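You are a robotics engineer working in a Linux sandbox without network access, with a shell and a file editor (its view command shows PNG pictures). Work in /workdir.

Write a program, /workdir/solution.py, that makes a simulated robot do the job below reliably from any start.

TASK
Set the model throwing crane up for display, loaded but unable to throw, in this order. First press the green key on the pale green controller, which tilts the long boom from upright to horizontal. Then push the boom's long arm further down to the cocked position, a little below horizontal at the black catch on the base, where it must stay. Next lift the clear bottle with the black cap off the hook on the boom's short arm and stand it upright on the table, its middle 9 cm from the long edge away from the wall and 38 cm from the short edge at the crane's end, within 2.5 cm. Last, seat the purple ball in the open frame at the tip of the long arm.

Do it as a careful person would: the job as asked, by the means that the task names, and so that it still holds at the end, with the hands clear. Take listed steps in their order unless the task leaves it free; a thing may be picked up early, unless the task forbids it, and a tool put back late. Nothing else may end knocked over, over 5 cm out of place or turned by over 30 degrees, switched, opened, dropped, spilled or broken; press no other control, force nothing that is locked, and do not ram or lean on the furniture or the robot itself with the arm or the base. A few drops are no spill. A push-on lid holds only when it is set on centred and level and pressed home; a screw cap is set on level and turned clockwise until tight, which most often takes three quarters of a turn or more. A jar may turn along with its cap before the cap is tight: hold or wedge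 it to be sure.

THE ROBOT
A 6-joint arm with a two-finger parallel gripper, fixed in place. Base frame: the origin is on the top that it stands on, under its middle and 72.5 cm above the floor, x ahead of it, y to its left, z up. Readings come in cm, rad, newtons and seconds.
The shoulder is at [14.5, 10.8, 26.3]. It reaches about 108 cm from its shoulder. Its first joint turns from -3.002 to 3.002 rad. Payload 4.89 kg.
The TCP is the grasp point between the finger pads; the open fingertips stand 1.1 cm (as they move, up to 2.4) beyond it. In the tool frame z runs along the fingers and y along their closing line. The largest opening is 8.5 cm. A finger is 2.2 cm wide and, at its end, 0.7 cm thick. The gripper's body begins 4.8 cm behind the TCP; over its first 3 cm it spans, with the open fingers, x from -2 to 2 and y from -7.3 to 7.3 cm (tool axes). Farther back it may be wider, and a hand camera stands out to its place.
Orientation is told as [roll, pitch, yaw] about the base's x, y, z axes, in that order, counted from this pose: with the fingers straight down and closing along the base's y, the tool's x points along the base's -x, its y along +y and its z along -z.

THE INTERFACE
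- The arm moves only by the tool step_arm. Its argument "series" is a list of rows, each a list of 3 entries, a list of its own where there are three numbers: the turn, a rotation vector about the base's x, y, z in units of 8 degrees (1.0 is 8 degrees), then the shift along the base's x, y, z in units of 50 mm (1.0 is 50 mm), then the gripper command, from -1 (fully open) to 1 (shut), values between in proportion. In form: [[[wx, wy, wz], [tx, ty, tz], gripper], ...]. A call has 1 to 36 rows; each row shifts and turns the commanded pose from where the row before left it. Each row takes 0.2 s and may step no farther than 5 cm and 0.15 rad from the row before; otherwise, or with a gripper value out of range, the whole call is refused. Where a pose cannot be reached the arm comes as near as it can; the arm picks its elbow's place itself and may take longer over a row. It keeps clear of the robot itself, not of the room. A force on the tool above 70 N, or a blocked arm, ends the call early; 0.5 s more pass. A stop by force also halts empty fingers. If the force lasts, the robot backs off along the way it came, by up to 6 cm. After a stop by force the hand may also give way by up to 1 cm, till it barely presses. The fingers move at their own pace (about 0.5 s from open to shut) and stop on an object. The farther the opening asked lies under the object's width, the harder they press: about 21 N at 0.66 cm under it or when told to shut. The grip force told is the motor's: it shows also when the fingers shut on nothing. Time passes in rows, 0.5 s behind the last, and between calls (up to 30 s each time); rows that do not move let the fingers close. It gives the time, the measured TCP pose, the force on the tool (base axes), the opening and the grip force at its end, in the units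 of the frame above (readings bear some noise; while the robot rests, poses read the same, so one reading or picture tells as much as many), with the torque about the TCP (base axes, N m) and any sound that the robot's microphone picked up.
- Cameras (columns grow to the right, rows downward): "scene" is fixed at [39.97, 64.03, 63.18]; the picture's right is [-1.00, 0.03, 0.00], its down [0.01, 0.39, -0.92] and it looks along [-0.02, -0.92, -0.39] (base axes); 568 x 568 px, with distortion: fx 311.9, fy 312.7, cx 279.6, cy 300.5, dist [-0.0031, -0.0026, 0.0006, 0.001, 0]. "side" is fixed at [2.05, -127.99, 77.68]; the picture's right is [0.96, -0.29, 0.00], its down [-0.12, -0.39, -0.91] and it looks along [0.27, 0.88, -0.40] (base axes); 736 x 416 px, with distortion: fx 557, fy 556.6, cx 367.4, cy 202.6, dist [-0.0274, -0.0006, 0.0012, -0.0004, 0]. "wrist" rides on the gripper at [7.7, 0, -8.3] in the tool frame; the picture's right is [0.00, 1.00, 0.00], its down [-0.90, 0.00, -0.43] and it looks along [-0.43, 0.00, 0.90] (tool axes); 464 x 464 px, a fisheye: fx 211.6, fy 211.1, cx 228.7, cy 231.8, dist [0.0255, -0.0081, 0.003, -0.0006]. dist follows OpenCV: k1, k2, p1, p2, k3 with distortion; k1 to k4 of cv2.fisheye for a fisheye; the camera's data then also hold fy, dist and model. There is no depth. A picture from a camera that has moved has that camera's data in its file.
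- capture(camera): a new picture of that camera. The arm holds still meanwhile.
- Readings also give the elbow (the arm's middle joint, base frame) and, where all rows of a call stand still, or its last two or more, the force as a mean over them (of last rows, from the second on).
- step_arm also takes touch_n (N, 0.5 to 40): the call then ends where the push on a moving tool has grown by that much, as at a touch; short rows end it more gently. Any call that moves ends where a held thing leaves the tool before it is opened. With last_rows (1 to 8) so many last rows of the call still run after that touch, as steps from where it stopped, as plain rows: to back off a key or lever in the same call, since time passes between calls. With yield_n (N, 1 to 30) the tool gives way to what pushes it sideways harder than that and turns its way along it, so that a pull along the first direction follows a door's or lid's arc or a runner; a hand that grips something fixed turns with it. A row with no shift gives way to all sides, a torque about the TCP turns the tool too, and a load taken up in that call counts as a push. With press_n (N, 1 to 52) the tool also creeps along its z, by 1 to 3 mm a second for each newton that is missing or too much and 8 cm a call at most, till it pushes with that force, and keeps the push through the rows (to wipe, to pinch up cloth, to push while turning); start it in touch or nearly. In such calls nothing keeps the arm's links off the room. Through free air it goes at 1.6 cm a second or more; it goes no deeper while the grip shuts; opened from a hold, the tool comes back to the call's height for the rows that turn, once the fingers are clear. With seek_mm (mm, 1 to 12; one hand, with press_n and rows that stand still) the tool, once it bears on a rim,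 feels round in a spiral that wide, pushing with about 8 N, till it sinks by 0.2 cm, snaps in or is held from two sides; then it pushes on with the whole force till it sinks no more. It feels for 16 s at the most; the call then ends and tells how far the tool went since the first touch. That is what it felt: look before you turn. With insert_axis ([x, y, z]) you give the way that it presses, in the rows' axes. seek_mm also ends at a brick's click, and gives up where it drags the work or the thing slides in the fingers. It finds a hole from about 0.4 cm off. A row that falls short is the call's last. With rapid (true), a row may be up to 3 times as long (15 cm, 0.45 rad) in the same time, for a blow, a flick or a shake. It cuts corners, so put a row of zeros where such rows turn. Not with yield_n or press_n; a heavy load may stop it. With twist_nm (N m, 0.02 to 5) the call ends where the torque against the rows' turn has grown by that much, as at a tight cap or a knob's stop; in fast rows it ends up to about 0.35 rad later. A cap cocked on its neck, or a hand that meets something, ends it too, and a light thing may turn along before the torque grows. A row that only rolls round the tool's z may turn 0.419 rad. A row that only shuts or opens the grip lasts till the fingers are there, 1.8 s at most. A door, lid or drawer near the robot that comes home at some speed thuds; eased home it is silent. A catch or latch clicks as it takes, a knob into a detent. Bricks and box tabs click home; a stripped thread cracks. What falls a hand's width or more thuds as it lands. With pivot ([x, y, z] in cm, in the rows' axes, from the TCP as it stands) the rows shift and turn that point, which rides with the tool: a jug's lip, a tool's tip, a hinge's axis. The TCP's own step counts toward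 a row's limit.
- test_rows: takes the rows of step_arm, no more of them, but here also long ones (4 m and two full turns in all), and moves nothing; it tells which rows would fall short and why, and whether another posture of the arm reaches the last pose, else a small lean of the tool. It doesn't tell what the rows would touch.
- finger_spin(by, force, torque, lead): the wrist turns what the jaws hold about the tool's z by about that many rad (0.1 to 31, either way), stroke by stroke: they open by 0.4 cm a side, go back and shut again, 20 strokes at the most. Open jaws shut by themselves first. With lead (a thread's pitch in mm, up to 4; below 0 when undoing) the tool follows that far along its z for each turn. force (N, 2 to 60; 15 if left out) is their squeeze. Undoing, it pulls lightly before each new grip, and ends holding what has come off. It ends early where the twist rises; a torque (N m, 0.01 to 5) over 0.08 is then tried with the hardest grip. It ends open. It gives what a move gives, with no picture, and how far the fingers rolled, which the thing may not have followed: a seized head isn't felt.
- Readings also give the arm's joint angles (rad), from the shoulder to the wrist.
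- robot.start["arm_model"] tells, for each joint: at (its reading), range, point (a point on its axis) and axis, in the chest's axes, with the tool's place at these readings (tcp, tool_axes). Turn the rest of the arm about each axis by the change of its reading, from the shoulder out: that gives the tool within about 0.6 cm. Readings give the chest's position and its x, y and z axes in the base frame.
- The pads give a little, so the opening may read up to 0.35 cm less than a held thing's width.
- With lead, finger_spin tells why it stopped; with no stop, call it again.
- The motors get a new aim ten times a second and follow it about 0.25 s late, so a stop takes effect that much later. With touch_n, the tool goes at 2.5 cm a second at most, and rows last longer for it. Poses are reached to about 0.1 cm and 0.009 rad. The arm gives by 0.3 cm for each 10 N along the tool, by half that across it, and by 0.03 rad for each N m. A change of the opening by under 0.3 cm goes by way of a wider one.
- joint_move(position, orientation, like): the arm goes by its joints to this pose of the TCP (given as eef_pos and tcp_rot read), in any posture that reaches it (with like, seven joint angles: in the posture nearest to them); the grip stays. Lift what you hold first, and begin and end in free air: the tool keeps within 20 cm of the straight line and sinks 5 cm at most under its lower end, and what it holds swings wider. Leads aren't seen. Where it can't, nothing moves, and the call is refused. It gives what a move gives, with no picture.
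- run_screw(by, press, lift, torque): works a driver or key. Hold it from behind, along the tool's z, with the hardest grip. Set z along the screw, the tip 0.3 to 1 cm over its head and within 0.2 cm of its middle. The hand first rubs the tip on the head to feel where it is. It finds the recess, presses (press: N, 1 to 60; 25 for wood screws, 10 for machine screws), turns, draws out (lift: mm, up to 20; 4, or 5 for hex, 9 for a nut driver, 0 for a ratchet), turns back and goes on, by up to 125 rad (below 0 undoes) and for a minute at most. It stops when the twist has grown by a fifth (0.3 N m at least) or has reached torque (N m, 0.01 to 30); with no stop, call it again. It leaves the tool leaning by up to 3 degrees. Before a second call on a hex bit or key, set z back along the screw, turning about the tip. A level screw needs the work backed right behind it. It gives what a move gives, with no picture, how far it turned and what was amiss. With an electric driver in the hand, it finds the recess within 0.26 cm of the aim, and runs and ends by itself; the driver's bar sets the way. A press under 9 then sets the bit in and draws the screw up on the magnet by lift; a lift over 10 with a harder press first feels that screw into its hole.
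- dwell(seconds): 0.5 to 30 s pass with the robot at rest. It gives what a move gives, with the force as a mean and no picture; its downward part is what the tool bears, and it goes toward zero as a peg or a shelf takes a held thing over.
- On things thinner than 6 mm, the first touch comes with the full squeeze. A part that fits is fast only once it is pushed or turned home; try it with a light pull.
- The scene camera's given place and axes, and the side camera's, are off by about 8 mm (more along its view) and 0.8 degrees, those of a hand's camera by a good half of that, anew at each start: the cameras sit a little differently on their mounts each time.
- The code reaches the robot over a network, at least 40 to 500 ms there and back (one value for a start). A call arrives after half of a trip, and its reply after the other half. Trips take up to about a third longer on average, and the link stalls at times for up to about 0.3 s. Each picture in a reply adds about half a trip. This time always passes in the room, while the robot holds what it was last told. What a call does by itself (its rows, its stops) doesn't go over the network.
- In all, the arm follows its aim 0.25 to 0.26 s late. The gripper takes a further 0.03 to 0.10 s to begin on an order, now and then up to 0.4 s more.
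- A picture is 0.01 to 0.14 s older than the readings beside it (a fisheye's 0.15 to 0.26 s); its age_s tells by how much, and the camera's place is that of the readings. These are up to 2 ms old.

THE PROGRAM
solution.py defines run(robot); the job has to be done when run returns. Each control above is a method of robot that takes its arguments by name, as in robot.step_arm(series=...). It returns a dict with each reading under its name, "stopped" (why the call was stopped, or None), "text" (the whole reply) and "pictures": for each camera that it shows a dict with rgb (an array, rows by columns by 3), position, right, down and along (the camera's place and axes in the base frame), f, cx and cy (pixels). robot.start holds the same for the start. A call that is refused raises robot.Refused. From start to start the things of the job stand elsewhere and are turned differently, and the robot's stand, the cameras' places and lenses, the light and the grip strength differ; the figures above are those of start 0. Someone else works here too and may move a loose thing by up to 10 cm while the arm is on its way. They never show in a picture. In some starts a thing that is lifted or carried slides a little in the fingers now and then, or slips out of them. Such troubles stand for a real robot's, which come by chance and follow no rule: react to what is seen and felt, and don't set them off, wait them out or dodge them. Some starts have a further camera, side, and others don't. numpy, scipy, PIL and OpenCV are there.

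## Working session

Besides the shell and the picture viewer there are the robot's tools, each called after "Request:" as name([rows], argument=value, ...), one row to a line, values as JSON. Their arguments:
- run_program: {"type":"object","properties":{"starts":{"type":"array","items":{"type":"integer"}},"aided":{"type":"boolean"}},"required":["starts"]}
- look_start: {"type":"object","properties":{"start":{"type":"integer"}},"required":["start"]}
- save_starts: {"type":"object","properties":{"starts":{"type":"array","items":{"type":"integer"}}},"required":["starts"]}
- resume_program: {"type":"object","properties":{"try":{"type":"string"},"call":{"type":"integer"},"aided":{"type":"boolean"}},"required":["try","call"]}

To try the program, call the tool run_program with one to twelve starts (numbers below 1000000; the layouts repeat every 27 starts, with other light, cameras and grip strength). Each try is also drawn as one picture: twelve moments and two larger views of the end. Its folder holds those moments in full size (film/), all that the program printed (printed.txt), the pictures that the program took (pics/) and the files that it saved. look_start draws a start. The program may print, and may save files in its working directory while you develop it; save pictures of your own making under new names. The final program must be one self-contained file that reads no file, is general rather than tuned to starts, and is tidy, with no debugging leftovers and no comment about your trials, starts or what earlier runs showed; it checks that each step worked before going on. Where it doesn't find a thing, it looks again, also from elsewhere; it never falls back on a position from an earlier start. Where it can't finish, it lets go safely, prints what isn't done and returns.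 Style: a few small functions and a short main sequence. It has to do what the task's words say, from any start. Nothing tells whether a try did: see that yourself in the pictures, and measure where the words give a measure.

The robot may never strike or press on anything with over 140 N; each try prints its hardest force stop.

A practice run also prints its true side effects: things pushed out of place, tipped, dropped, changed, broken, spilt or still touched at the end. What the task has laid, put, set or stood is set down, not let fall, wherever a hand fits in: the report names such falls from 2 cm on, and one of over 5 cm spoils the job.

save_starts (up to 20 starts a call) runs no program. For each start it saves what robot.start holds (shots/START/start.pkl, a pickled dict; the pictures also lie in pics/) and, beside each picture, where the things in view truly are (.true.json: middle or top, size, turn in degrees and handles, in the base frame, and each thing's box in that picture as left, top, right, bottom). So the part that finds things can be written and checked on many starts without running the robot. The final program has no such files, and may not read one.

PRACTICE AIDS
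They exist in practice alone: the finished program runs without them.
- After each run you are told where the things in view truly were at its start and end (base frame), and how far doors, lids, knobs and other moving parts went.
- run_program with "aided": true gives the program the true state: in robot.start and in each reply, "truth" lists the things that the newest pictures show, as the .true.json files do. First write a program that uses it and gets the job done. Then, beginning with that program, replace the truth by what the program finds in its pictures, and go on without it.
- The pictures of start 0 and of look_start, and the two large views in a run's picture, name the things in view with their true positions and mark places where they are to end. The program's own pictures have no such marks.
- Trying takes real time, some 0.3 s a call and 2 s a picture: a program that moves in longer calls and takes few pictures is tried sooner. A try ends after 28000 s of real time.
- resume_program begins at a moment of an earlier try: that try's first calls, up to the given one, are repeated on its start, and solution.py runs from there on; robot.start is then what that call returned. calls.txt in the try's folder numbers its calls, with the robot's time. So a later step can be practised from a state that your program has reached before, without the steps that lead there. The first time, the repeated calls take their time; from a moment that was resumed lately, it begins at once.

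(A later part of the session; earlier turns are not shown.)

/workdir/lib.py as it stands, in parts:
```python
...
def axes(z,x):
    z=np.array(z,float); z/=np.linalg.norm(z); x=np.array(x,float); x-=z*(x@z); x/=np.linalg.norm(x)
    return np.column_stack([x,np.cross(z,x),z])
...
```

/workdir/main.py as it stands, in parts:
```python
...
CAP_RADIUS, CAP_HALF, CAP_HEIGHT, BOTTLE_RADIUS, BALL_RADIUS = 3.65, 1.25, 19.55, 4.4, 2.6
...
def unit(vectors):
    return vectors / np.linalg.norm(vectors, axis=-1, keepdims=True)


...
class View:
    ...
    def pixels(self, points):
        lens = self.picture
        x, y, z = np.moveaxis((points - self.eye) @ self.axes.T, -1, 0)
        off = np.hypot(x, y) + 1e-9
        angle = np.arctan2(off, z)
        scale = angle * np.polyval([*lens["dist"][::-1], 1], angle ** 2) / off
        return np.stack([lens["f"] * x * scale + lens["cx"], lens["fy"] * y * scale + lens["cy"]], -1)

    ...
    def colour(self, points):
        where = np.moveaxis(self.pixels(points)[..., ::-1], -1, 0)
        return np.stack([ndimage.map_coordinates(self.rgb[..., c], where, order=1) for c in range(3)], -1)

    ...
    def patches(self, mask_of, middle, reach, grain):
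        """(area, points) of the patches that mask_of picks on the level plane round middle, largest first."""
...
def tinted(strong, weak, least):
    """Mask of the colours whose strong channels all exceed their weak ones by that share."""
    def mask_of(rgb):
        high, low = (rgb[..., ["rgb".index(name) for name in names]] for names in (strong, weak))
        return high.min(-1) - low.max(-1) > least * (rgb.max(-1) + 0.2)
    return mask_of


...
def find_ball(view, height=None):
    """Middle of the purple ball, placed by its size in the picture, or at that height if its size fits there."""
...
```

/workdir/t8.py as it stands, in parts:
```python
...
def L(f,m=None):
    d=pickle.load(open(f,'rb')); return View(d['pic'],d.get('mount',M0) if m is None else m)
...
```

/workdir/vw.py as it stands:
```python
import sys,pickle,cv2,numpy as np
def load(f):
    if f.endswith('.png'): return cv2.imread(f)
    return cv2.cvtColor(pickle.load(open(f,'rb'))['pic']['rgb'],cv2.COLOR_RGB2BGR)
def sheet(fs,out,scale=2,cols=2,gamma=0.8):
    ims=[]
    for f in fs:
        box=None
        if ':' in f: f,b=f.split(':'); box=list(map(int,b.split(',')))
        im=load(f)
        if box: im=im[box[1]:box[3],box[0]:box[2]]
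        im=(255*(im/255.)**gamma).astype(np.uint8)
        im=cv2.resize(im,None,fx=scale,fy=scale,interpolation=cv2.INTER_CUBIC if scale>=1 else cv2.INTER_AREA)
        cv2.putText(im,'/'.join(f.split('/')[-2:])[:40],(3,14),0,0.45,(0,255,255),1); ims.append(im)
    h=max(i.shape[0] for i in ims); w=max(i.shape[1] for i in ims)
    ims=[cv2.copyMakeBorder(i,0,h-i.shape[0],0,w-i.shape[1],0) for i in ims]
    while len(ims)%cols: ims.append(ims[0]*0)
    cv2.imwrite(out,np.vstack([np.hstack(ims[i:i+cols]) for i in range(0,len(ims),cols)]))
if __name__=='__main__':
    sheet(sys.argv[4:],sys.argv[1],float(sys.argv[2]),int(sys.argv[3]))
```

```bash
cd /workdir && sed -n 320,405p main.py; cat runs/014_start5/log.txt | cut -c1-200 | sed -n '60,175p'
```

```text
    def step_at(offsets, yaw):
        out, along = turn(yaw)[:, :2].T
        lines = start + offsets[:, None, None] * out + np.linspace(-20, 20, 120)[:, None] * along
        light_and_hue = np.log(view.colour(lines) + 0.1) @ [[1 / 3, -3], [1 / 3, 0], [1 / 3, 3]]
        step = ndimage.correlate1d(light_and_hue, np.sign(np.arange(-4, 5)) / 4, axis=0)
        return np.linalg.norm(step.reshape(len(offsets), 6, -1, 2).mean(2), axis=-1).min(1)
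    offsets, yaws = np.arange(0, 18, 0.12), yaw + np.arange(-8, 8.1, 0.25)
    steps = np.array([step_at(offsets, one) for one in yaws])
    row, column = np.unravel_index(steps.argmax(), steps.shape)
    out = turn(yaws[row])[:, 0]
    return (start + offsets[column] * out, out) if steps.max() > 0.045 else None


def find_ball(view, height=None):
    """Middle of the purple ball, placed by its size in the picture, or at that height if its size fits there."""
    purple = tinted("b", "rg", 0.14)(view.rgb) & (view.rgb[..., 0] > 0.97 * view.rgb[..., 1])
    purple = ndimage.binary_opening(ndimage.binary_fill_holes(purple), iterations=2)
    outlines, _ = cv2.findContours(purple.astype(np.uint8), cv2.RETR_EXTERNAL, cv2.CHAIN_APPROX_NONE)
    for outline in sorted((one for one in outlines if len(one) > 24), key=len, reverse=True):
        rays = kept = view.rays(outline)
        for _ in range(4):
            cone = np.linalg.lstsq(kept, np.ones(len(kept)), rcond=None)[0]
            misses = np.abs(rays @ cone - 1)
            kept = rays[misses <= np.percentile(misses, 70)]
        way, angles = unit(cone), np.arccos(np.clip(kept @ unit(cone), -1, 1))
        by_size = BALL_RADIUS / np.sin(angles.mean() + 0.5 / view.picture["f"])
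        distance = by_size if height is None else (height - view.eye[2]) / way[2]
        if angles.std() < 0.08 * angles.mean() and abs(distance / by_size - 1) < 0.2:
            return view.eye + distance * way
    return None


# ---------------------------------------------------------------- keeping clear

def beads(a, b, radius):
    """A rod as a row of spheres (x, y, z, radius)."""
    count = int(np.linalg.norm(np.subtract(b, a)) / max(radius / 2, 1)) + 2
    return np.c_[np.linspace(a, b, count), np.full(count, radius)]


HAND_SHAPE = np.vstack([beads((0, side * 4.6, -0.2), (0, side * 4.6, 2), 1.1) for side in (-1, 1)]
                       + [beads((0, -5.4, up), (0, 5.4, up), 2.2) for up in (4.5, 7.5)]
                       + [beads((0, 0, 11), (0, 0, WRIST), 4.2), beads((-7.8, 0, 9.3), (3.8, 0, 9.6), 2.3)])


def arm_shape(hand_pose, shoulder):
    """Spheres round the open hand, the wrist's links and the elbow, and the roll of the last joint."""
    axes = turn(*hand_pose[3:])
    wrist = hand_pose[:3] + WRIST * axes[:, 2]
    swing = heading(wrist - shoulder) - np.degrees(np.arcsin(min(WRIST_OFFSET / apart(wrist, shoulder), 1)))
    ahead, left, _ = turn(swing).T
    knee = wrist + WRIST_LINK * unit(np.cross(axes[:, 2], left))
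    far, high = (knee - shoulder) @ ahead, (knee - shoulder) @ UP
    span = np.hypot(far, high)
    slope = np.arctan2(high, far) + np.arccos(min((UPPER_ARM ** 2 + span ** 2 - FOREARM ** 2) / (2 * UPPER_ARM * span), 1))
    elbow = shoulder + UPPER_ARM * (np.cos(slope) * ahead + np.sin(slope) * UP)
    spheres = [np.c_[hand_pose[:3] + HAND_SHAPE[:, :3] @ axes.T, HAND_SHAPE[:, 3]], beads(wrist, knee, 4.5),
               beads(knee, knee - (WRIST_OFFSET + 1) * left, 5.0), beads(elbow, elbow + 16 * left, 6.5)]
    return np.vstack(spheres), swing - hand_pose[3]


class Site:
    """What is known of the table and the things on it, and the ways between them."""

    def __init__(self, start):
        self.shoulder = np.add(start["chest position"], start["arm_model"]["point"][0])
        self.crane = self.keys = self.bottle = None
        self.rise = UPRIGHT

    def obstacles(self):
        rods = [(self.shoulder * (1, 1, 0), self.shoulder, 7.5)]
        if self.crane is not None:
            at, low = self.crane.at, 3 - PIVOT_HEIGHT
            rods += [(at((-33, 0, low + 1)), at((0, 0, low + 1)), 5.5),                 # base and winch
                     (at((-28, 7, low)), at((-10, 6, low)), 2.5),                       # catch motor and bracket
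                     (at((-1, 0, low)), at((-1, 0, -3)), 6.0),                          # tower
                     (at((-50, 0, 0), self.rise), at((22, 0, 0), self.rise), 2.5),      # boom
                     (at((-37, 0, 0), self.rise), at((-23, 0, low)), 1.0),              # winch string
                     (at((-25, 12, low - 1)), at((-1, 6.5, -1.5)), 0.8),                # sensor cable
                     (at((-63, 0, low)), at((-63, 0, -2)), 7.5),                        # ball cart
                     (self.keys[0] * (1, 1, 0), self.keys[-1] * (1, 1, 0), 6.0)]        # controller
        if self.bottle is not None:
            foot, loop = self.bottle * (1, 1, 0), self.bottle + turn(self.crane.yaw) @ (-5, 0, 0)
            rods += [(foot, self.bottle - 1.5 * UP, BOTTLE_RADIUS), (loop, loop + 5.5 * UP, 1.7)]
        return np.vstack([beads(*rod) for rod in rods])

43 step_arm 17  t 106.6 [49.85, -13.95, 35.1] [0, -15, -90] F [1.1, 0.0, 0.6] w 8.5  
44 capture
  find_rise -> -12.25
45 step_arm 17  t 111.6 [49.93, 1.05, 36.08] [0, 0, 0] F [0.4, 0.3, 0.5] w 8.5  
46 capture
  find_edge -> ([56.55, 3.14, 0.0], [1.0, 0.01, 0.0])
47 step_arm 15  t 116.3 [33.62, -39.84, 36.2] [0, 0, -90] F [-0.4, 0.9, -1.3] w 8.5  
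48 capture
  find_edge -> ([31.74, -37.23, 0.0], [0.0, -1.0, -0.0])
  find_goal -> [47.57, 0.78, 19.55]
49 step_arm 17  t 121.4 [83.76, -19.14, 28.95] [0, 0, -90] F [-0.8, 0.3, -0.4] w 8.5  
50 capture
  best_shift -> ([-0.34, 0.18, 0.0], 0.38)
  find_cap -> [82.41, -28.92, 15.1]
51 step_arm 18  t 126.5 [84.6, -28.97, 29.42] [0, -4, 0] F [-0.3, 1.1, -0.9] w 8.5  
52 step_arm 2  t 127.8 [84.68, -29.01, 27.49] [0, -4, 0] F [-0.8, 0.3, -0.5] w 8.5  
53 step_arm 31 4 t 135.0 [83.75, -28.89, 15.86] [0, 8, 0] F [-0.6, 0.0, 1.0] w 8.5  
54 step_arm 3  t 136.7 [83.75, -28.87, 15.85] [0, 8, 0] F [0.3, -0.1, 1.0] w 7.29  
55 step_arm 34 9 t 144.5 [89.63, -28.8, 22.22] [0, -9, 0] F [-0.1, 1.1, -2.7] w 7.29  
  unhook_bottle -> [-1.06, -0.05, -1.11]
56 step_arm 25  t 150.5 [48.7, 0.95, 27.66] [0, -9, 0] F [0.7, -0.1, -2.0] w 7.29  
57 step_arm 4  t 152.2 [48.66, 0.85, 23.69] [0, -9, 0] F [0.2, -0.1, -2.5] w 7.29  
58 step_arm 32 3 t 157.2 [48.56, 0.91, 20.81] [0, -9, 0] F [-0.2, 0.0, -1.4] w 7.29 STOP row 21: touch 
59 step_arm 3  t 159.0 [48.56, 0.9, 20.82] [0, -9, 0] F [0.3, 1.0, -0.1] w 8.52  
60 step_arm 8  t 161.5 [48.42, 0.83, 29.86] [0, -9, 0] F [-0.6, -0.8, 0.2] w 8.52  
  set_down -> None
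61 step_arm 17  t 165.8 [47.68, 10.78, 33.72] [0, 0, -90] F [-0.7, 0.1, 0.7] w 8.52  
62 capture
  best_shift -> ([-0.14, 0.14, 0.0], 0.32)
  find_cap -> [47.43, 0.92, 19.55]
63 step_arm 11  t 169.6 [49.86, -13.84, 35.11] [0, -15, -90] F [0.5, 0.4, 0.3] w 8.52  
64 capture
  find_rise -> -17.50
65 step_arm 17  t 174.8 [12.19, -28.87, 15.31] [0, 0, 180] F [-0.5, -0.4, -0.1] w 8.52  
66 capture
  best_shift -> ([-0.36, -0.18, -0.12], 0.65)
  find_frame -> [12.76, -29.02, 3.25]
67 step_arm 29  t 182.2 [53.83, -9.12, 38.24] [0, 0, 0] F [0.1, -0.4, 0.4] w 8.52  
68 capture
  find_ball -> [49.38, -8.26, 2.6]
69 step_arm 12  t 186.3 [54.95, -11.55, 13.65] [0, 30, -30] F [0.2, -0.7, -0.4] w 8.52  
70 capture
  find_ball -> [49.36, -8.23, 2.6]
71 step_arm 3  t 188.4 [52.36, -9.89, 8.65] [0, 30, -30] F [0.7, 0.8, 0.2] w 8.52  
72 step_arm 14 5 t 192.1 [49.68, -8.57, 3.43] [0, 30, -30] F [0.1, 1.0, 1.3] w 8.52  
73 step_arm 3  t 194.0 [49.68, -8.58, 3.47] [0, 30, -30] F [-0.3, -1.0, 0.2] w 5.16  
74 step_arm 9  t 196.7 [54.86, -11.55, 13.66] [0, 30, -30] F [0.1, 0.9, -0.8] w 5.16  
  pick_ball -> [49.73, -8.44, 3.34, -30.0, 30.0]
75 step_arm 30  t 203.8 [11.86, -28.89, 9.09] [0, 0, -180] F [-0.4, -0.3, -0.2] w 5.16  
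76 capture
  find_ball -> [11.92, -28.91, 8.79]
  lower_ball -> False
77 step_arm 33  t 213.7 [51.47, -9.58, 6.83] [0, 30, -30] F [0.5, 0.5, 0.0] w 5.16  
78 step_arm 32 2.5 t 219.6 [49.68, -8.34, 3.02] [0, 30, -30] F [1.3, -0.8, 1.1] w 5.16 STOP row 25: touch 
79 step_arm 3  t 221.4 [49.69, -8.34, 3.01] [0, 30, -30] F [0.3, 0.5, -0.7] w 8.52  
80 step_arm 8  t 223.9 [53.52, -10.66, 10.79] [0, 30, -30] F [0.3, 0.2, 0.3] w 8.52  
81 step_arm 14  t 227.7 [53.83, -8.96, 38.06] [0, 0, 0] F [0.0, -0.6, -0.2] w 8.52  
82 capture
  find_ball -> [49.6, -8.29, 2.6]
83 step_arm 12  t 231.8 [55.28, -11.5, 13.75] [0, 30, -30] F [0.6, 0.2, 0.4] w 8.52  
84 capture
  find_ball -> [49.57, -8.29, 2.6]
85 step_arm 3  t 233.9 [52.66, -9.92, 8.36] [0, 30, -30] F [0.3, -0.4, -0.1] w 8.52  
86 step_arm 13 5 t 237.4 [49.83, -8.52, 3.32] [0, 30, -30] F [0.1, 0.1, 0.0] w 8.52  
87 step_arm 3  t 239.4 [49.91, -8.54, 3.35] [0, 30, -30] F [0.1, -0.7, -0.5] w 5.18  
88 step_arm 10  t 242.3 [55.06, -11.53, 13.81] [0, 30, -30] F [0.0, -0.5, 0.1] w 5.18  
  pick_ball -> [49.93, -8.51, 3.34, -30.0, 30.0]
89 step_arm 30  t 249.4 [11.97, -28.85, 8.99] [0, 0, 180] F [-0.6, -0.8, -0.4] w 5.18  
90 capture
  find_ball -> [12.17, -28.9, 8.34]
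91 step_arm 7 3 t 252.4 [11.75, -29.0, 6.42] [0, 0, 180] F [-0.2, -0.1, 1.0] w 5.18  
92 step_arm 14 2.5 t 254.4 [11.72, -28.99, 6.16] [0, 0, 180] F [-0.4, -0.4, -0.5] w 5.18 STOP row 5: touch 
93 capture
  find_ball -> [11.9, -29.01, 5.54]
94 step_arm 7  t 257.3 [11.73, -29.13, 8.72] [0, 0, 180] F [0.5, -0.4, -0.2] w 5.18  
95 capture
  find_ball -> [11.95, -29.14, 8.13]
96 step_arm 6 3 t 260.1 [11.69, -29.07, 6.35] [0, 0, 180] F [0.0, 0.1, 0.9] w 5.18  
97 step_arm 14 2.5 t 261.8 [11.68, -29.07, 6.18] [0, 0, 180] F [-0.2, 0.0, 0.8] w 5.18 STOP row 4: touch 
98 capture
  find_ball -> [11.89, -29.08, 5.56]
99 step_arm 7  t 264.7 [11.71, -29.01, 8.71] [0, 0, 180] F [0.3, 0.8, -0.4] w 5.18  
100 capture
  find_ball -> [11.9, -29.03, 8.08]
101 step_arm 6 3 t 267.4 [11.75, -28.96, 6.45] [0, 0, 180] F [-0.2, -0.1, 0.2] w 5.18  
102 step_arm 15 2.5 t 269.4 [11.69, -28.91, 6.19] [0, 0, 180] F [-0.1, -1.0, 1.2] w 5.18 STOP row 5: touch 
103 capture
  find_ball -> [11.91, -28.95, 5.56]
104 step_arm 7  t 272.3 [11.76, -28.92, 8.61] [0, 0, 180] F [0.4, -0.6, -0.1] w 5.18  
  lower_ball -> False
105 step_arm 33  t 281.9 [51.46, -9.48, 6.78] [0, 30, -30] F [0.7, -0.5, -0.9] w 5.18  
106 step_arm 31 2.5 t 287.9 [49.67, -8.23, 2.79] [0, 30, -30] F [-0.2, 0.5, 1.5] w 5.18 STOP row 26: touch 
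107 step_arm 3  t 289.7 [49.67, -8.23, 2.79] [0, 30, -30] F [-0.2, 0.1, -0.4] w 8.53  
108 step_arm 7  t 292.1 [53.61, -10.42, 10.64] [0, 30, -30] F [0.4, -0.3, -0.7] w 8.53  
109 step_arm 14  t 295.8 [53.86, -9.01, 38.03] [0, 0, 0] F [0.5, -0.6, 0.0] w 8.53  
110 capture
  find_ball -> [49.71, -8.24, 2.6]
111 step_arm 12  t 299.9 [55.21, -11.5, 13.57] [0, 30, -30] F [0.1, -0.1, 0.2] w 8.53  
112 capture
  find_ball -> [49.67, -8.2, 2.6]
113 step_arm 3  t 301.9 [52.67, -9.83, 8.51] [0, 30, -30] F [-0.2, -0.1, -0.4] w 8.53  
114 step_arm 13 5 t 305.5 [49.99, -8.54, 3.52] [0, 30, -30] F [0.3, -0.3, 0.0] w 8.53  
115 step_arm 3  t 307.2 [50.0, -8.51, 3.56] [0, 30, -30] F [0.8, 0.2, 0.7] w 5.15  
116 step_arm 9  t 310.0 [55.21, -11.53, 13.76] [0, 30, -30] F [-0.2, 0.0, -0.2] w 5.15  
  pick_ball -> [50.04, -8.41, 3.34, -30.0, 30.0]
117 step_arm 30  t 317.0 [11.91, -28.96, 8.99] [0, 0, -180] F [0.6, -0.3, -0.5] w 5.12  
118 capture
  find_ball -> [11.88, -28.94, 9.54]
  lower_ball -> False
119 step_arm 33  t 327.0 [51.86, -9.44, 6.77] [0, 30, -30] F [-0.1, 0.1, -0.8] w 5.12  
120 step_arm 32 2.5 t 333.5 [49.43, -8.18, 2.38] [0, 30, -30] F [-0.1, -0.4, 0.5] w 5.12 STOP row 28: touch 
121 step_arm 3  t 335.3 [49.43, -8.18, 2.37] [0, 30, -30] F [-0.8, 0.7, -0.1] w 8.5  
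122 step_arm 8  t 337.8 [53.42, -10.47, 10.14] [0, 30, -30] F [0.4, 0.4, 0.4] w 8.5  
123 step_arm 14  t 341.5 [53.79, -9.03, 38.02] [0, 0, 0] F [0.0, -0.6, 0.0] w 8.5  
124 capture
  find_ball -> [50.12, -8.58, 2.6]
```

```bash
cd /workdir && python3 vw.py v/a.png 1.5 2 runs/014_start4/v005.pkl runs/014_start4/v007.pkl runs/014_start4/v011.pkl runs/014_start4/v013.pkl
```

```text
(no output)
```

View /workdir/v/a.png

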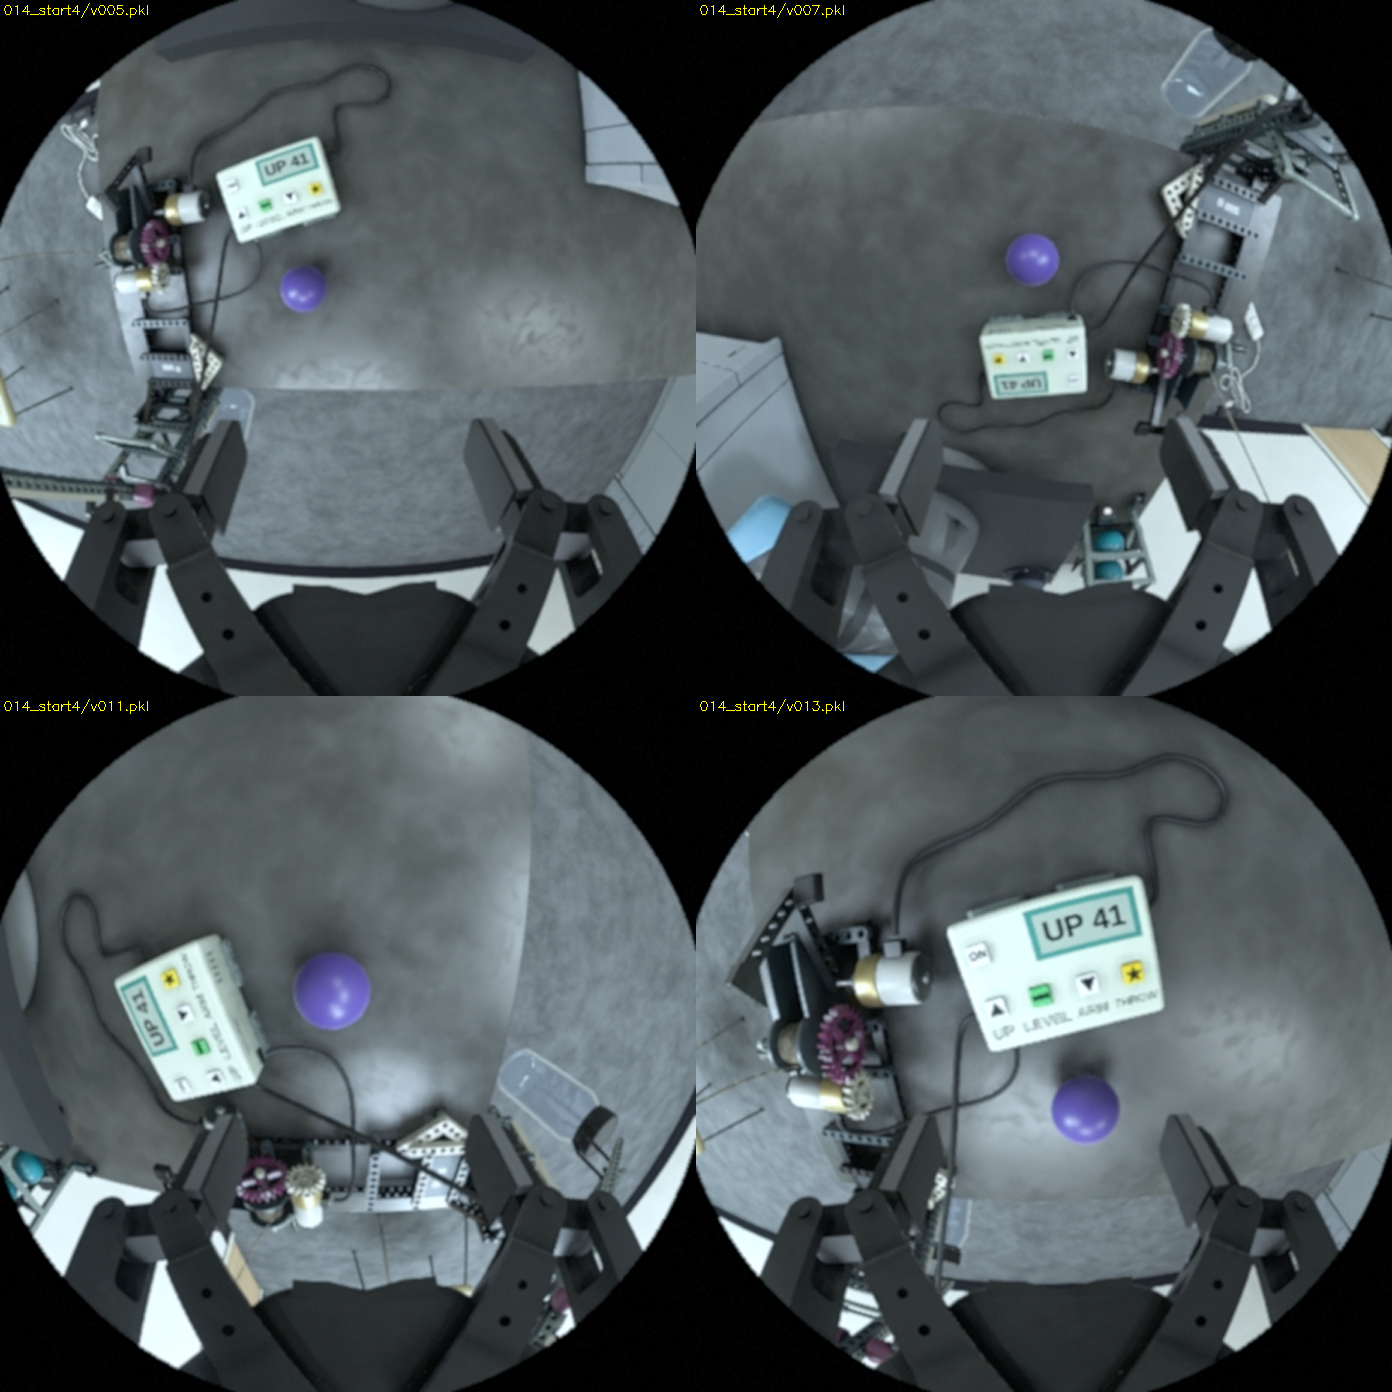

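```bash
cd /workdir && cat > t13.py <<'E'
from t8 import *
ims=[]
for f in ('runs/014_start4/v005.pkl','runs/014_start4/v007.pkl','runs/014_start4/v011.pkl','runs/014_start4/v013.pkl'):
    v=L(f); near=np.array([31.7,-12.3,4.6])
    print(f, np.median(v.picture['rgb'][58:290,77:386],axis=(0,1)))
    row=[]
    steps=np.arange(-8,8,0.05); grid=near+np.stack(np.meshgrid(steps,steps,[0.0],indexing='ij'),-1)[:,:,0]
    c=v.colour(grid); row.append((np.clip(c[...,::-1]/3.2,0,1)*255).astype(np.uint8))
    for mask_of, height in ((tinted("g", "rb", 0.13), 4.6),(tinted("rg", "b", 0.25), 4.6),(tinted("gb", "r", 0.12), 4.4)):
        ps=v.patches(mask_of,np.array([*near[:2],height]),14,0.07)
        print('  ',[(round(a,2),np.round(p.mean(0)[:2],1).tolist()) for a,p in ps[:4]])
        row.append(np.repeat(mask_of(c)[...,None],3,-1).astype(np.uint8)*255)
    ims.append(np.hstack(row))
cv2.imwrite('v/a.png',np.vstack(ims))
E
python3 t13.py; sed -n '175,300p' runs/014_start5/log.txt | cut -c1-150 | grep -v "step_arm [0-9]*  t"
```

```text
runs/014_start4/v005.pkl [74. 82. 85.]
   [(1.68, [31.9, -11.9])]
   [(1.57, [30.4, -6.7]), (0.58, [30.6, -22.7]), (0.11, [32.4, -22.6]), (0.09, [30.3, -23.6])]
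   [(16.5, [27.7, -9.7]), (1.32, [28.6, -25.2]), (0.24, [31.9, -12.0]), (0.22, [28.3, -22.7])]
runs/014_start4/v007.pkl [63. 70. 72.]
   [(1.72, [31.5, -12.9])]
   [(1.54, [30.1, -7.8]), (0.41, [30.9, -23.8]), (0.18, [33.0, -23.4]), (0.07, [30.8, -24.9])]
   [(5.68, [27.6, -10.6]), (2.15, [29.3, -24.9]), (0.94, [35.7, -23.9]), (0.77, [39.3, -23.8])]
runs/014_start4/v011.pkl [82. 92. 97.]
   [(1.92, [32.0, -12.7])]
   [(1.82, [30.5, -7.5])]
   [(4.56, [28.2, -10.2]), (0.55, [39.6, -22.0]), (0.43, [36.1, -21.8]), (0.22, [26.7, -11.3])]
runs/014_start4/v013.pkl [73. 81. 84.]
   [(1.73, [32.1, -11.8])]
   [(1.72, [30.6, -6.5]), (1.24, [30.3, -22.5]), (0.1, [32.1, -23.7])]
   [(18.0, [27.9, -9.4]), (0.89, [37.3, -22.5]), (0.87, [32.1, -11.8]), (0.62, [28.0, -24.8])]
  find_ball -> [50.12, -8.58, 2.6]
126 capture
  find_ball -> [50.05, -8.57, 2.6]
128 step_arm 14 5 t 351.4 [50.44, -8.86, 3.49] [0, 30, -30] F [-0.8, -0.5, 0.2] w 8.5  
  pick_ball -> [50.42, -8.78, 3.34, -30.0, 30.0]
132 capture
  find_ball -> [11.99, -29.16, 8.9]
  lower_ball -> False
134 step_arm 32 2.5 t 379.9 [50.09, -8.56, 2.39] [0, 30, -30] F [1.5, 0.1, 0.9] w 5.1 STOP row 28: touch 
138 capture
  find_ball -> [50.4, -8.73, 2.6]
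140 capture
  find_ball -> [50.32, -8.71, 2.6]
142 step_arm 13 5 t 400.1 [50.55, -8.84, 3.55] [0, -10, 135] F [0.5, -0.7, 0.2] w 8.52  
  pick_ball -> [50.43, -8.81, 3.44, 135.0, -10.0]
147 capture
  find_ball -> [11.93, -29.19, 8.35]
148 step_arm 7 3 t 419.8 [11.86, -29.04, 6.58] [0, 0, -180] F [-0.1, 0.1, 0.7] w 5.15  
149 step_arm 15 2.5 t 421.9 [11.9, -29.02, 6.29] [0, 0, -180] F [0.3, -0.6, 0.5] w 5.15 STOP row 6: touch 
150 capture
  find_ball -> [11.97, -29.05, 5.53]
152 capture
  find_ball -> [11.9, -29.09, 8.03]
153 step_arm 6 3 t 427.3 [11.96, -29.04, 6.62] [0, 0, -180] F [-0.3, -0.2, 0.1] w 5.15  
154 step_arm 15 2.5 t 429.5 [11.87, -29.01, 6.32] [0, 0, -180] F [-0.3, -1.2, 0.4] w 5.15 STOP row 6: touch 
155 capture
  find_ball -> [11.89, -29.01, 5.52]
157 capture
  find_ball -> [11.87, -28.97, 7.94]
158 step_arm 6 3 t 435.3 [11.96, -28.96, 6.63] [0, 0, -180] F [-0.1, 0.1, 0.7] w 5.15  
159 step_arm 14 2.5 t 437.4 [11.92, -29.02, 6.29] [0, 0, -180] F [1.2, -0.7, 2.3] w 5.15 STOP row 5: touch 
160 capture
  find_ball -> [12.01, -29.07, 5.55]
  lower_ball -> False
164 step_arm 32 2.5 t 460.8 [50.31, -8.81, 3.59] [0, -10, 135] F [-0.5, 0.5, 1.0] w 5.15 STOP row 22: touch 
168 capture
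  find_ball -> [50.21, -8.7, 2.6]
170 capture
  find_ball -> [50.13, -8.66, 2.6]
172 step_arm 13 5 t 482.6 [50.22, -8.67, 3.44] [0, -10, 135] F [1.0, 0.7, 0.2] w 8.49  
  pick_ball -> [50.24, -8.76, 3.44, 135.0, -10.0]
177 capture
  find_ball -> [12.25, -29.06, 9.87]
  lower_ball -> False
180 step_arm 31 2.5 t 521.8 [50.14, -8.66, 2.19] [0, -10, 135] F [0.0, 0.0, 1.3] w 5.32 STOP row 27: touch 
```

View /workdir/v/a.png

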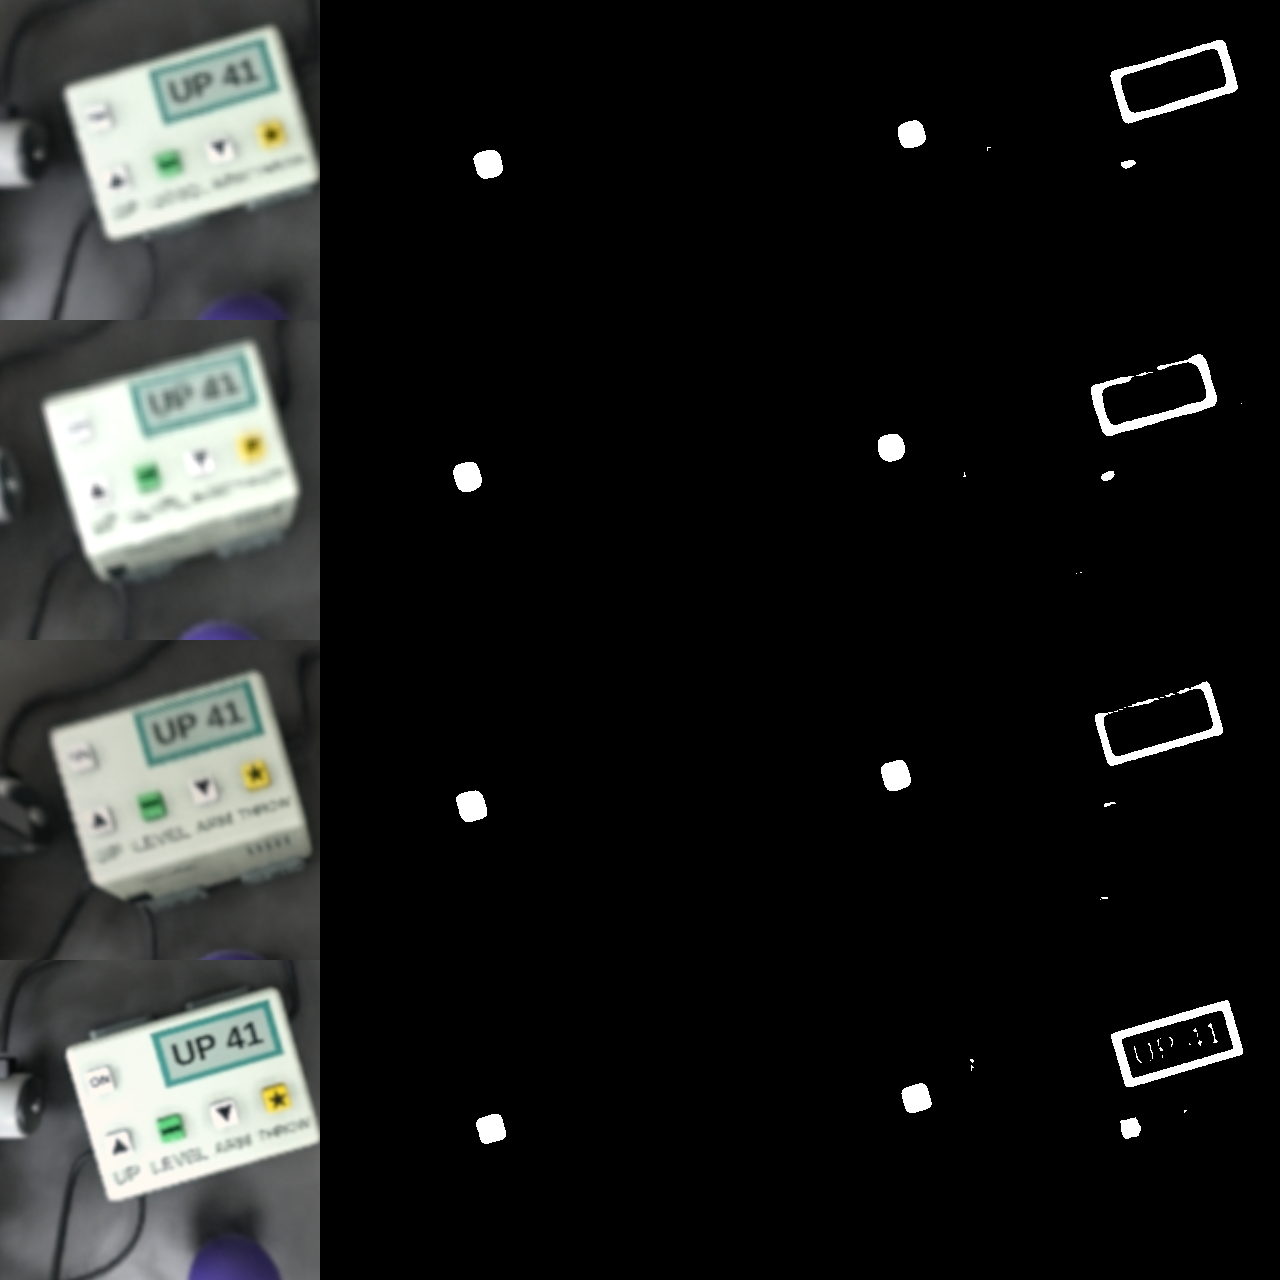

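```bash
cd /workdir && ls runs/014_start5; cat runs/014_start5/printed.txt; for r in runs/012_start0 runs/013_start11 runs/014_start1 runs/014_start2 runs/014_start3 runs/014_start6; do echo == $r; grep -E "fit_mount|find_rise|find_frame" $r/log.txt | tail -6; sed -n '/pick_ball/,$p' $r/log.txt | cut -c1-130 | grep -v capture | head -14; done; grep -E "fit_mount|find_rise|find_frame" runs/014_start5/log.txt
```

```text
calls.txt
film
film.png
log.txt
pics
printed.txt
solution.py
v003.pkl
v005.pkl
v007.pkl
v009.pkl
v011.pkl
v013.pkl
v015.pkl
v017.pkl
v019.pkl
v021.pkl
v023.pkl
v026.pkl
v029.pkl
v035.pkl
v037.pkl
v044.pkl
v046.pkl
v048.pkl
v050.pkl
v062.pkl
v064.pkl
v066.pkl
v068.pkl
v070.pkl
v076.pkl
v082.pkl
v084.pkl
v090.pkl
v093.pkl
v095.pkl
v098.pkl
v100.pkl
v103.pkl
v110.pkl
v112.pkl
v118.pkl
v124.pkl
v126.pkl
v132.pkl
v138.pkl
v140.pkl
v147.pkl
v150.pkl
v152.pkl
v155.pkl
v157.pkl
v160.pkl
v168.pkl
v170.pkl
v177.pkl
Stopped: the ball did not stay in the frame. Not done: seat the ball.
== runs/012_start0
== runs/013_start11
  fit_mount -> ([-0.16, -0.02, -0.84, -0.09, -0.45, -0.55], 0.13)
  find_rise -> 1.50
  find_rise -> -12.75
  find_rise -> -17.75
  find_frame -> [17.61, -28.94, 3.28]
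  pick_ball -> [52.88, -9.62, 3.44, 45.0, -10.0]
65 step_arm 36  t 158.4 [16.96, -29.07, 12.3] [0, 0, 180] F [-0.8, -0.3, -0.2] w 5.14  
66 step_arm 3  t 159.6 [17.03, -29.01, 8.97] [0, 0, 180] F [0.8, 0.2, -0.4] w 5.14  
  find_ball -> [17.02, -28.96, 8.38]
68 step_arm 7 3 t 161.8 [16.78, -28.94, 6.34] [0, 0, 180] F [-0.6, 0.3, -0.6] w 5.14  
69 step_arm 14 2.5 t 163.7 [16.76, -29.05, 5.96] [0, 0, 180] F [0.6, -0.9, 0.2] w 5.14 STOP row 6: touch 
  find_ball -> [16.77, -29.01, 5.36]
  lower_ball -> True
71 step_arm 3  t 165.3 [16.76, -29.05, 5.95] [0, 0, 180] F [-0.3, -0.3, 0.4] w 8.5  
72 step_arm 7  t 167.3 [16.87, -28.96, 14.98] [0, 0, 180] F [-0.2, 0.7, -0.3] w 8.5  
  find_ball -> [16.92, -28.92, 5.12]
74 step_arm 5  t 169.1 [16.71, -28.99, 27.08] [0, 0, 180] F [0.0, 0.8, 0.0] w 8.5  
== runs/014_start1
  fit_mount -> ([-0.54, 0.34, -0.08, -0.29, 0.29, 0.04], 0.15)
  find_rise -> 3.00
  find_rise -> -12.50
  find_rise -> -17.75
  find_frame -> [12.64, -29.06, 3.29]
  pick_ball -> [45.35, -9.49, 3.44, 45.0, -10.0]
65 step_arm 36  t 171.1 [11.88, -28.94, 11.76] [0, 0, -180] F [0.1, 0.4, 0.3] w 5.17  
66 step_arm 2  t 172.3 [11.87, -28.96, 9.3] [0, 0, -180] F [-0.2, 0.6, 0.0] w 5.17  
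  find_ball -> [11.73, -29.0, 8.29]
68 step_arm 6 3 t 174.8 [12.08, -28.91, 6.88] [0, 0, -180] F [0.4, 0.9, 0.0] w 5.17  
69 step_arm 15 2.5 t 177.3 [11.98, -28.95, 6.23] [0, 0, -180] F [-0.4, 0.3, 1.0] w 5.17 STOP row 9: touch 
  find_ball -> [11.86, -29.0, 5.19]
  lower_ball -> True
71 step_arm 3  t 179.4 [11.98, -28.95, 6.23] [0, 0, -180] F [-0.3, 1.0, -0.7] w 8.52  
72 step_arm 8  t 181.7 [12.01, -28.91, 15.23] [0, 0, -180] F [-0.9, -0.4, 0.3] w 8.52  
  find_ball -> [11.83, -29.05, 5.13]
74 step_arm 5  t 184.0 [12.07, -28.95, 27.3] [0, 0, -180] F [-0.2, -0.3, -0.3] w 8.52  
== runs/014_start2
  fit_mount -> ([-0.32, -0.16, 0.29, 0.39, -0.23, 0.09], 0.10)
  find_rise -> 1.00
  find_rise -> -12.75
  find_rise -> -17.75
  find_frame -> [12.65, -28.93, 3.28]
  pick_ball -> [51.96, -9.39, 3.4, -15.0, 20.0]
65 step_arm 32  t 156.0 [11.98, -28.91, 9.07] [0, 0, -179] F [0.2, -0.4, -0.1] w 5.17  
  find_ball -> [11.99, -28.91, 8.3]
67 step_arm 7 3 t 158.1 [11.86, -28.94, 6.51] [0, 0, -179] F [-0.3, 0.2, 0.1] w 5.17  
68 step_arm 14 2.5 t 159.9 [11.87, -28.98, 6.13] [0, 0, -179] F [0.2, -0.6, -0.3] w 5.17 STOP row 6: touch 
  find_ball -> [11.9, -28.97, 5.4]
  lower_ball -> True
70 step_arm 3  t 161.4 [11.87, -28.98, 6.12] [0, 0, -179] F [0.1, -0.3, -0.3] w 8.48  
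71 step_arm 8  t 163.5 [11.92, -28.88, 15.16] [0, 0, -179] F [0.6, 0.2, 0.5] w 8.48  
  find_ball -> [11.92, -28.98, 5.12]
73 step_arm 5  t 165.2 [11.84, -28.94, 27.16] [0, 0, -179] F [-0.2, 0.3, 0.0] w 8.48  
== runs/014_start3
  fit_mount -> ([0.16, 0.19, 0.35, -0.27, -0.43, 0.2], 0.10)
  find_rise -> -0.25
  find_rise -> -12.50
  find_rise -> -17.75
  find_frame -> [12.74, -28.91, 3.29]
  pick_ball -> [48.95, -10.7, 3.44, -135.0, 10.0]
65 step_arm 24  t 163.0 [11.78, -29.03, 8.99] [0, 0, 180] F [-0.3, 0.2, 0.4] w 5.16  
  find_ball -> [11.74, -28.97, 8.1]
67 step_arm 6 3 t 165.1 [11.98, -28.96, 6.77] [0, 0, 180] F [-0.7, 0.2, -0.2] w 5.16  
68 step_arm 15 2.5 t 167.6 [11.99, -28.93, 6.11] [0, 0, 180] F [0.2, -0.8, 0.1] w 5.16 STOP row 9: touch 
  find_ball -> [11.96, -28.91, 5.22]
  lower_ball -> True
70 step_arm 3  t 169.3 [11.96, -28.82, 6.1] [0, 0, 180] F [0.0, 0.5, -0.4] w 8.51  
71 step_arm 8  t 171.6 [12.14, -28.86, 15.14] [0, 0, 180] F [-0.1, 0.0, 0.2] w 8.51  
  find_ball -> [12.0, -28.93, 5.13]
73 step_arm 5  t 173.5 [12.05, -28.88, 27.23] [0, 0, 180] F [0.7, -0.3, -0.4] w 8.51  
== runs/014_start6
  fit_mount -> ([0.28, -0.11, 0.41, -0.29, -0.64, -0.49], 0.14)
  find_rise -> -1.50
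  find_rise -> -12.50
  find_rise -> -17.75
  find_frame -> [12.81, -29.01, 3.29]
  pick_ball -> [47.75, 11.31, 3.34, -45.0, -30.0]
67 step_arm 36  t 189.8 [17.72, -24.94, 34.01] [0, -2, -168] F [-0.3, 0.0, 0.4] w 5.17  
68 step_arm 15  t 193.7 [11.89, -29.04, 9.17] [0, 0, -180] F [-0.2, -0.5, -0.3] w 5.17  
  find_ball -> [12.04, -28.96, 8.31]
70 step_arm 6 3 t 196.5 [11.84, -29.01, 6.61] [0, 0, -180] F [-0.7, -0.9, 0.1] w 5.17  
71 step_arm 14 2.5 t 198.8 [11.83, -28.92, 6.16] [0, 0, -180] F [0.7, 0.5, -0.1] w 5.17 STOP row 7: touch 
  find_ball -> [12.01, -28.93, 5.34]
  lower_ball -> True
73 step_arm 3  t 201.3 [11.83, -28.92, 6.16] [0, 0, -180] F [1.0, 0.4, -0.5] w 8.47  
74 step_arm 8  t 203.9 [11.77, -29.07, 15.19] [0, 0, -180] F [0.2, 0.6, 0.7] w 8.47  
  find_ball -> [12.06, -29.0, 5.13]
76 step_arm 5  t 206.5 [11.79, -28.98, 27.26] [0, 0, -180] F [-1.0, -0.3, 0.5] w 8.47  
  fit_mount -> ([0.21, 0.36, -0.7, 0.46, -0.59, -0.33], 0.14)
  find_rise -> 0.25
  find_rise -> -12.25
  find_rise -> -17.50
  find_frame -> [12.76, -29.02, 3.25]grep: runs/012_start0/log.txt: No such file or directory
sed: can't read runs/012_start0/log.txt: No such file or directory
```

```bash
cd /workdir && cat > t14.py <<'E'
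from t8 import *
import re,glob
def cone_of(rays):
    kept=rays
    for _ in range(4):
        cone=np.linalg.lstsq(kept,np.ones(len(kept)),rcond=None)[0]
        misses=np.abs(rays@cone-1); kept=rays[misses<=np.percentile(misses,70)]
    a=np.arccos(np.clip(kept@unit(cone),-1,1))
    return unit(cone),a.mean(),a.std()
def fb(view,mode=0):
    b=find_ball(view)
    if b is None: return None
    way=unit(b-view.eye); ang=np.arcsin(BALL_RADIUS/np.linalg.norm(b-view.eye))
    u=unit(np.cross(way,view.axes[0])); w=np.cross(way,u)
    az=np.linspace(0,2*np.pi,60,endpoint=False)[:,None,None]
    offs=ang+np.arange(-6,6.01,0.1)[:,None]/211
    rays=np.cos(offs)*way+np.sin(offs)*(np.cos(az)*u+np.sin(az)*w)
    c=view.colour(view.eye+rays)
    if mode==1: c=c**2.2
    ch=c[...,2]-c[...,1]
    g=ndimage.gaussian_filter1d(ch,10,axis=1,order=1,mode='nearest')
    way,a,s=cone_of(rays[np.arange(60),g.argmin(1)])
    return view.eye+way*BALL_RADIUS/np.sin(a)
fs=['013_start11/v070','014_start1/v070','014_start2/v069','014_start3/v069','014_start6/v072','014_start5/v093','014_start5/v150']
ims=[]
for f in fs:
    v=L('runs/%s.pkl'%f); print(f,np.round(find_ball(v),2),np.round(fb(v),2),np.round(fb(v,1),2),np.round(find_ball(v,5.17),2))
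    im=cv2.resize(cv2.cvtColor(v.picture['rgb'],cv2.COLOR_RGB2BGR),None,fx=3,fy=3,interpolation=cv2.INTER_CUBIC)
    for b,col in ((find_ball(v),(0,255,0)),(fb(v),(0,0,255))):
        way=unit(b-v.eye); ang=np.arcsin(2.6/np.linalg.norm(b-v.eye)); u=unit(np.cross(way,v.axes[0])); w=np.cross(way,u)
        for az in np.linspace(0,6.28,50):
            p=v.pixels(v.eye+np.cos(ang)*way+np.sin(ang)*(np.cos(az)*u+np.sin(az)*w))*3+1
            cv2.circle(im,tuple(np.round(p).astype(int)),1,col,-1)
    ims.append(im[640:1080,470:910])
ims.append(ims[0]*0)
cv2.imwrite('v/a.png',np.vstack([np.hstack(ims[:4]),np.hstack(ims[4:])]))
for f in ['013_start11/v073','014_start1/v073','014_start2/v072','014_start3/v072','014_start6/v075']:
    v=L('runs/%s.pkl'%f); print(f,np.round(find_ball(v),2),np.round(fb(v),2),np.round(fb(v,1),2),np.round(find_ball(v,5.17),2))
E
python3 t14.py
```

```text
013_start11/v070 [ 16.77 -29.01   5.36] [ 16.55 -28.99   5.18] [ 16.55 -29.     5.23] [ 16.61 -29.01   5.17]
014_start1/v070 [ 11.86 -29.     5.19] [ 11.77 -29.01   5.16] [ 11.73 -29.02   5.15] [ 11.85 -29.     5.17]
014_start2/v069 [ 11.9  -28.97   5.4 ] [ 11.75 -28.97   5.29] [ 11.71 -28.97   5.28] [ 11.7  -28.98   5.17]
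014_start3/v069 [ 11.96 -28.91   5.22] [ 11.85 -28.88   5.21] [ 11.82 -28.88   5.2 ] [ 11.92 -28.91   5.17]
014_start6/v072 [ 12.01 -28.93   5.34] [ 11.82 -28.93   5.17] [ 11.79 -28.92   5.16] [ 11.86 -28.92   5.17]
014_start5/v093 [ 11.9  -29.01   5.54] [ 11.75 -29.     5.41] [ 11.7  -29.01   5.38] [ 11.62 -29.     5.17]
014_start5/v150 [ 11.97 -29.05   5.53] [ 11.82 -29.03   5.4 ] [ 11.76 -29.02   5.36] [ 11.7  -29.05   5.17]
013_start11/v073 [ 17.29 -28.92   6.  ] [ 16.82 -28.94   4.98] [ 16.73 -28.94   4.84] [ 16.94 -28.92   5.17]
014_start1/v073 [ 12.11 -29.03   5.83] [ 11.78 -29.06   5.03] [ 11.68 -29.08   4.83] [ 11.84 -29.05   5.17]
014_start2/v072 [ 12.25 -28.96   5.9 ] [ 11.89 -28.97   5.15] [ 11.79 -28.98   4.97] [ 11.94 -28.98   5.17]
014_start3/v072 [ 12.33 -28.93   5.92] [ 11.96 -28.92   5.13] [ 11.85 -28.93   4.93] [ 12.01 -28.93   5.17]
014_start6/v075 [ 12.33 -29.01   5.79] [ 11.98 -28.98   4.99] [ 11.89 -28.98   4.81] [ 12.08 -29.     5.17]
```

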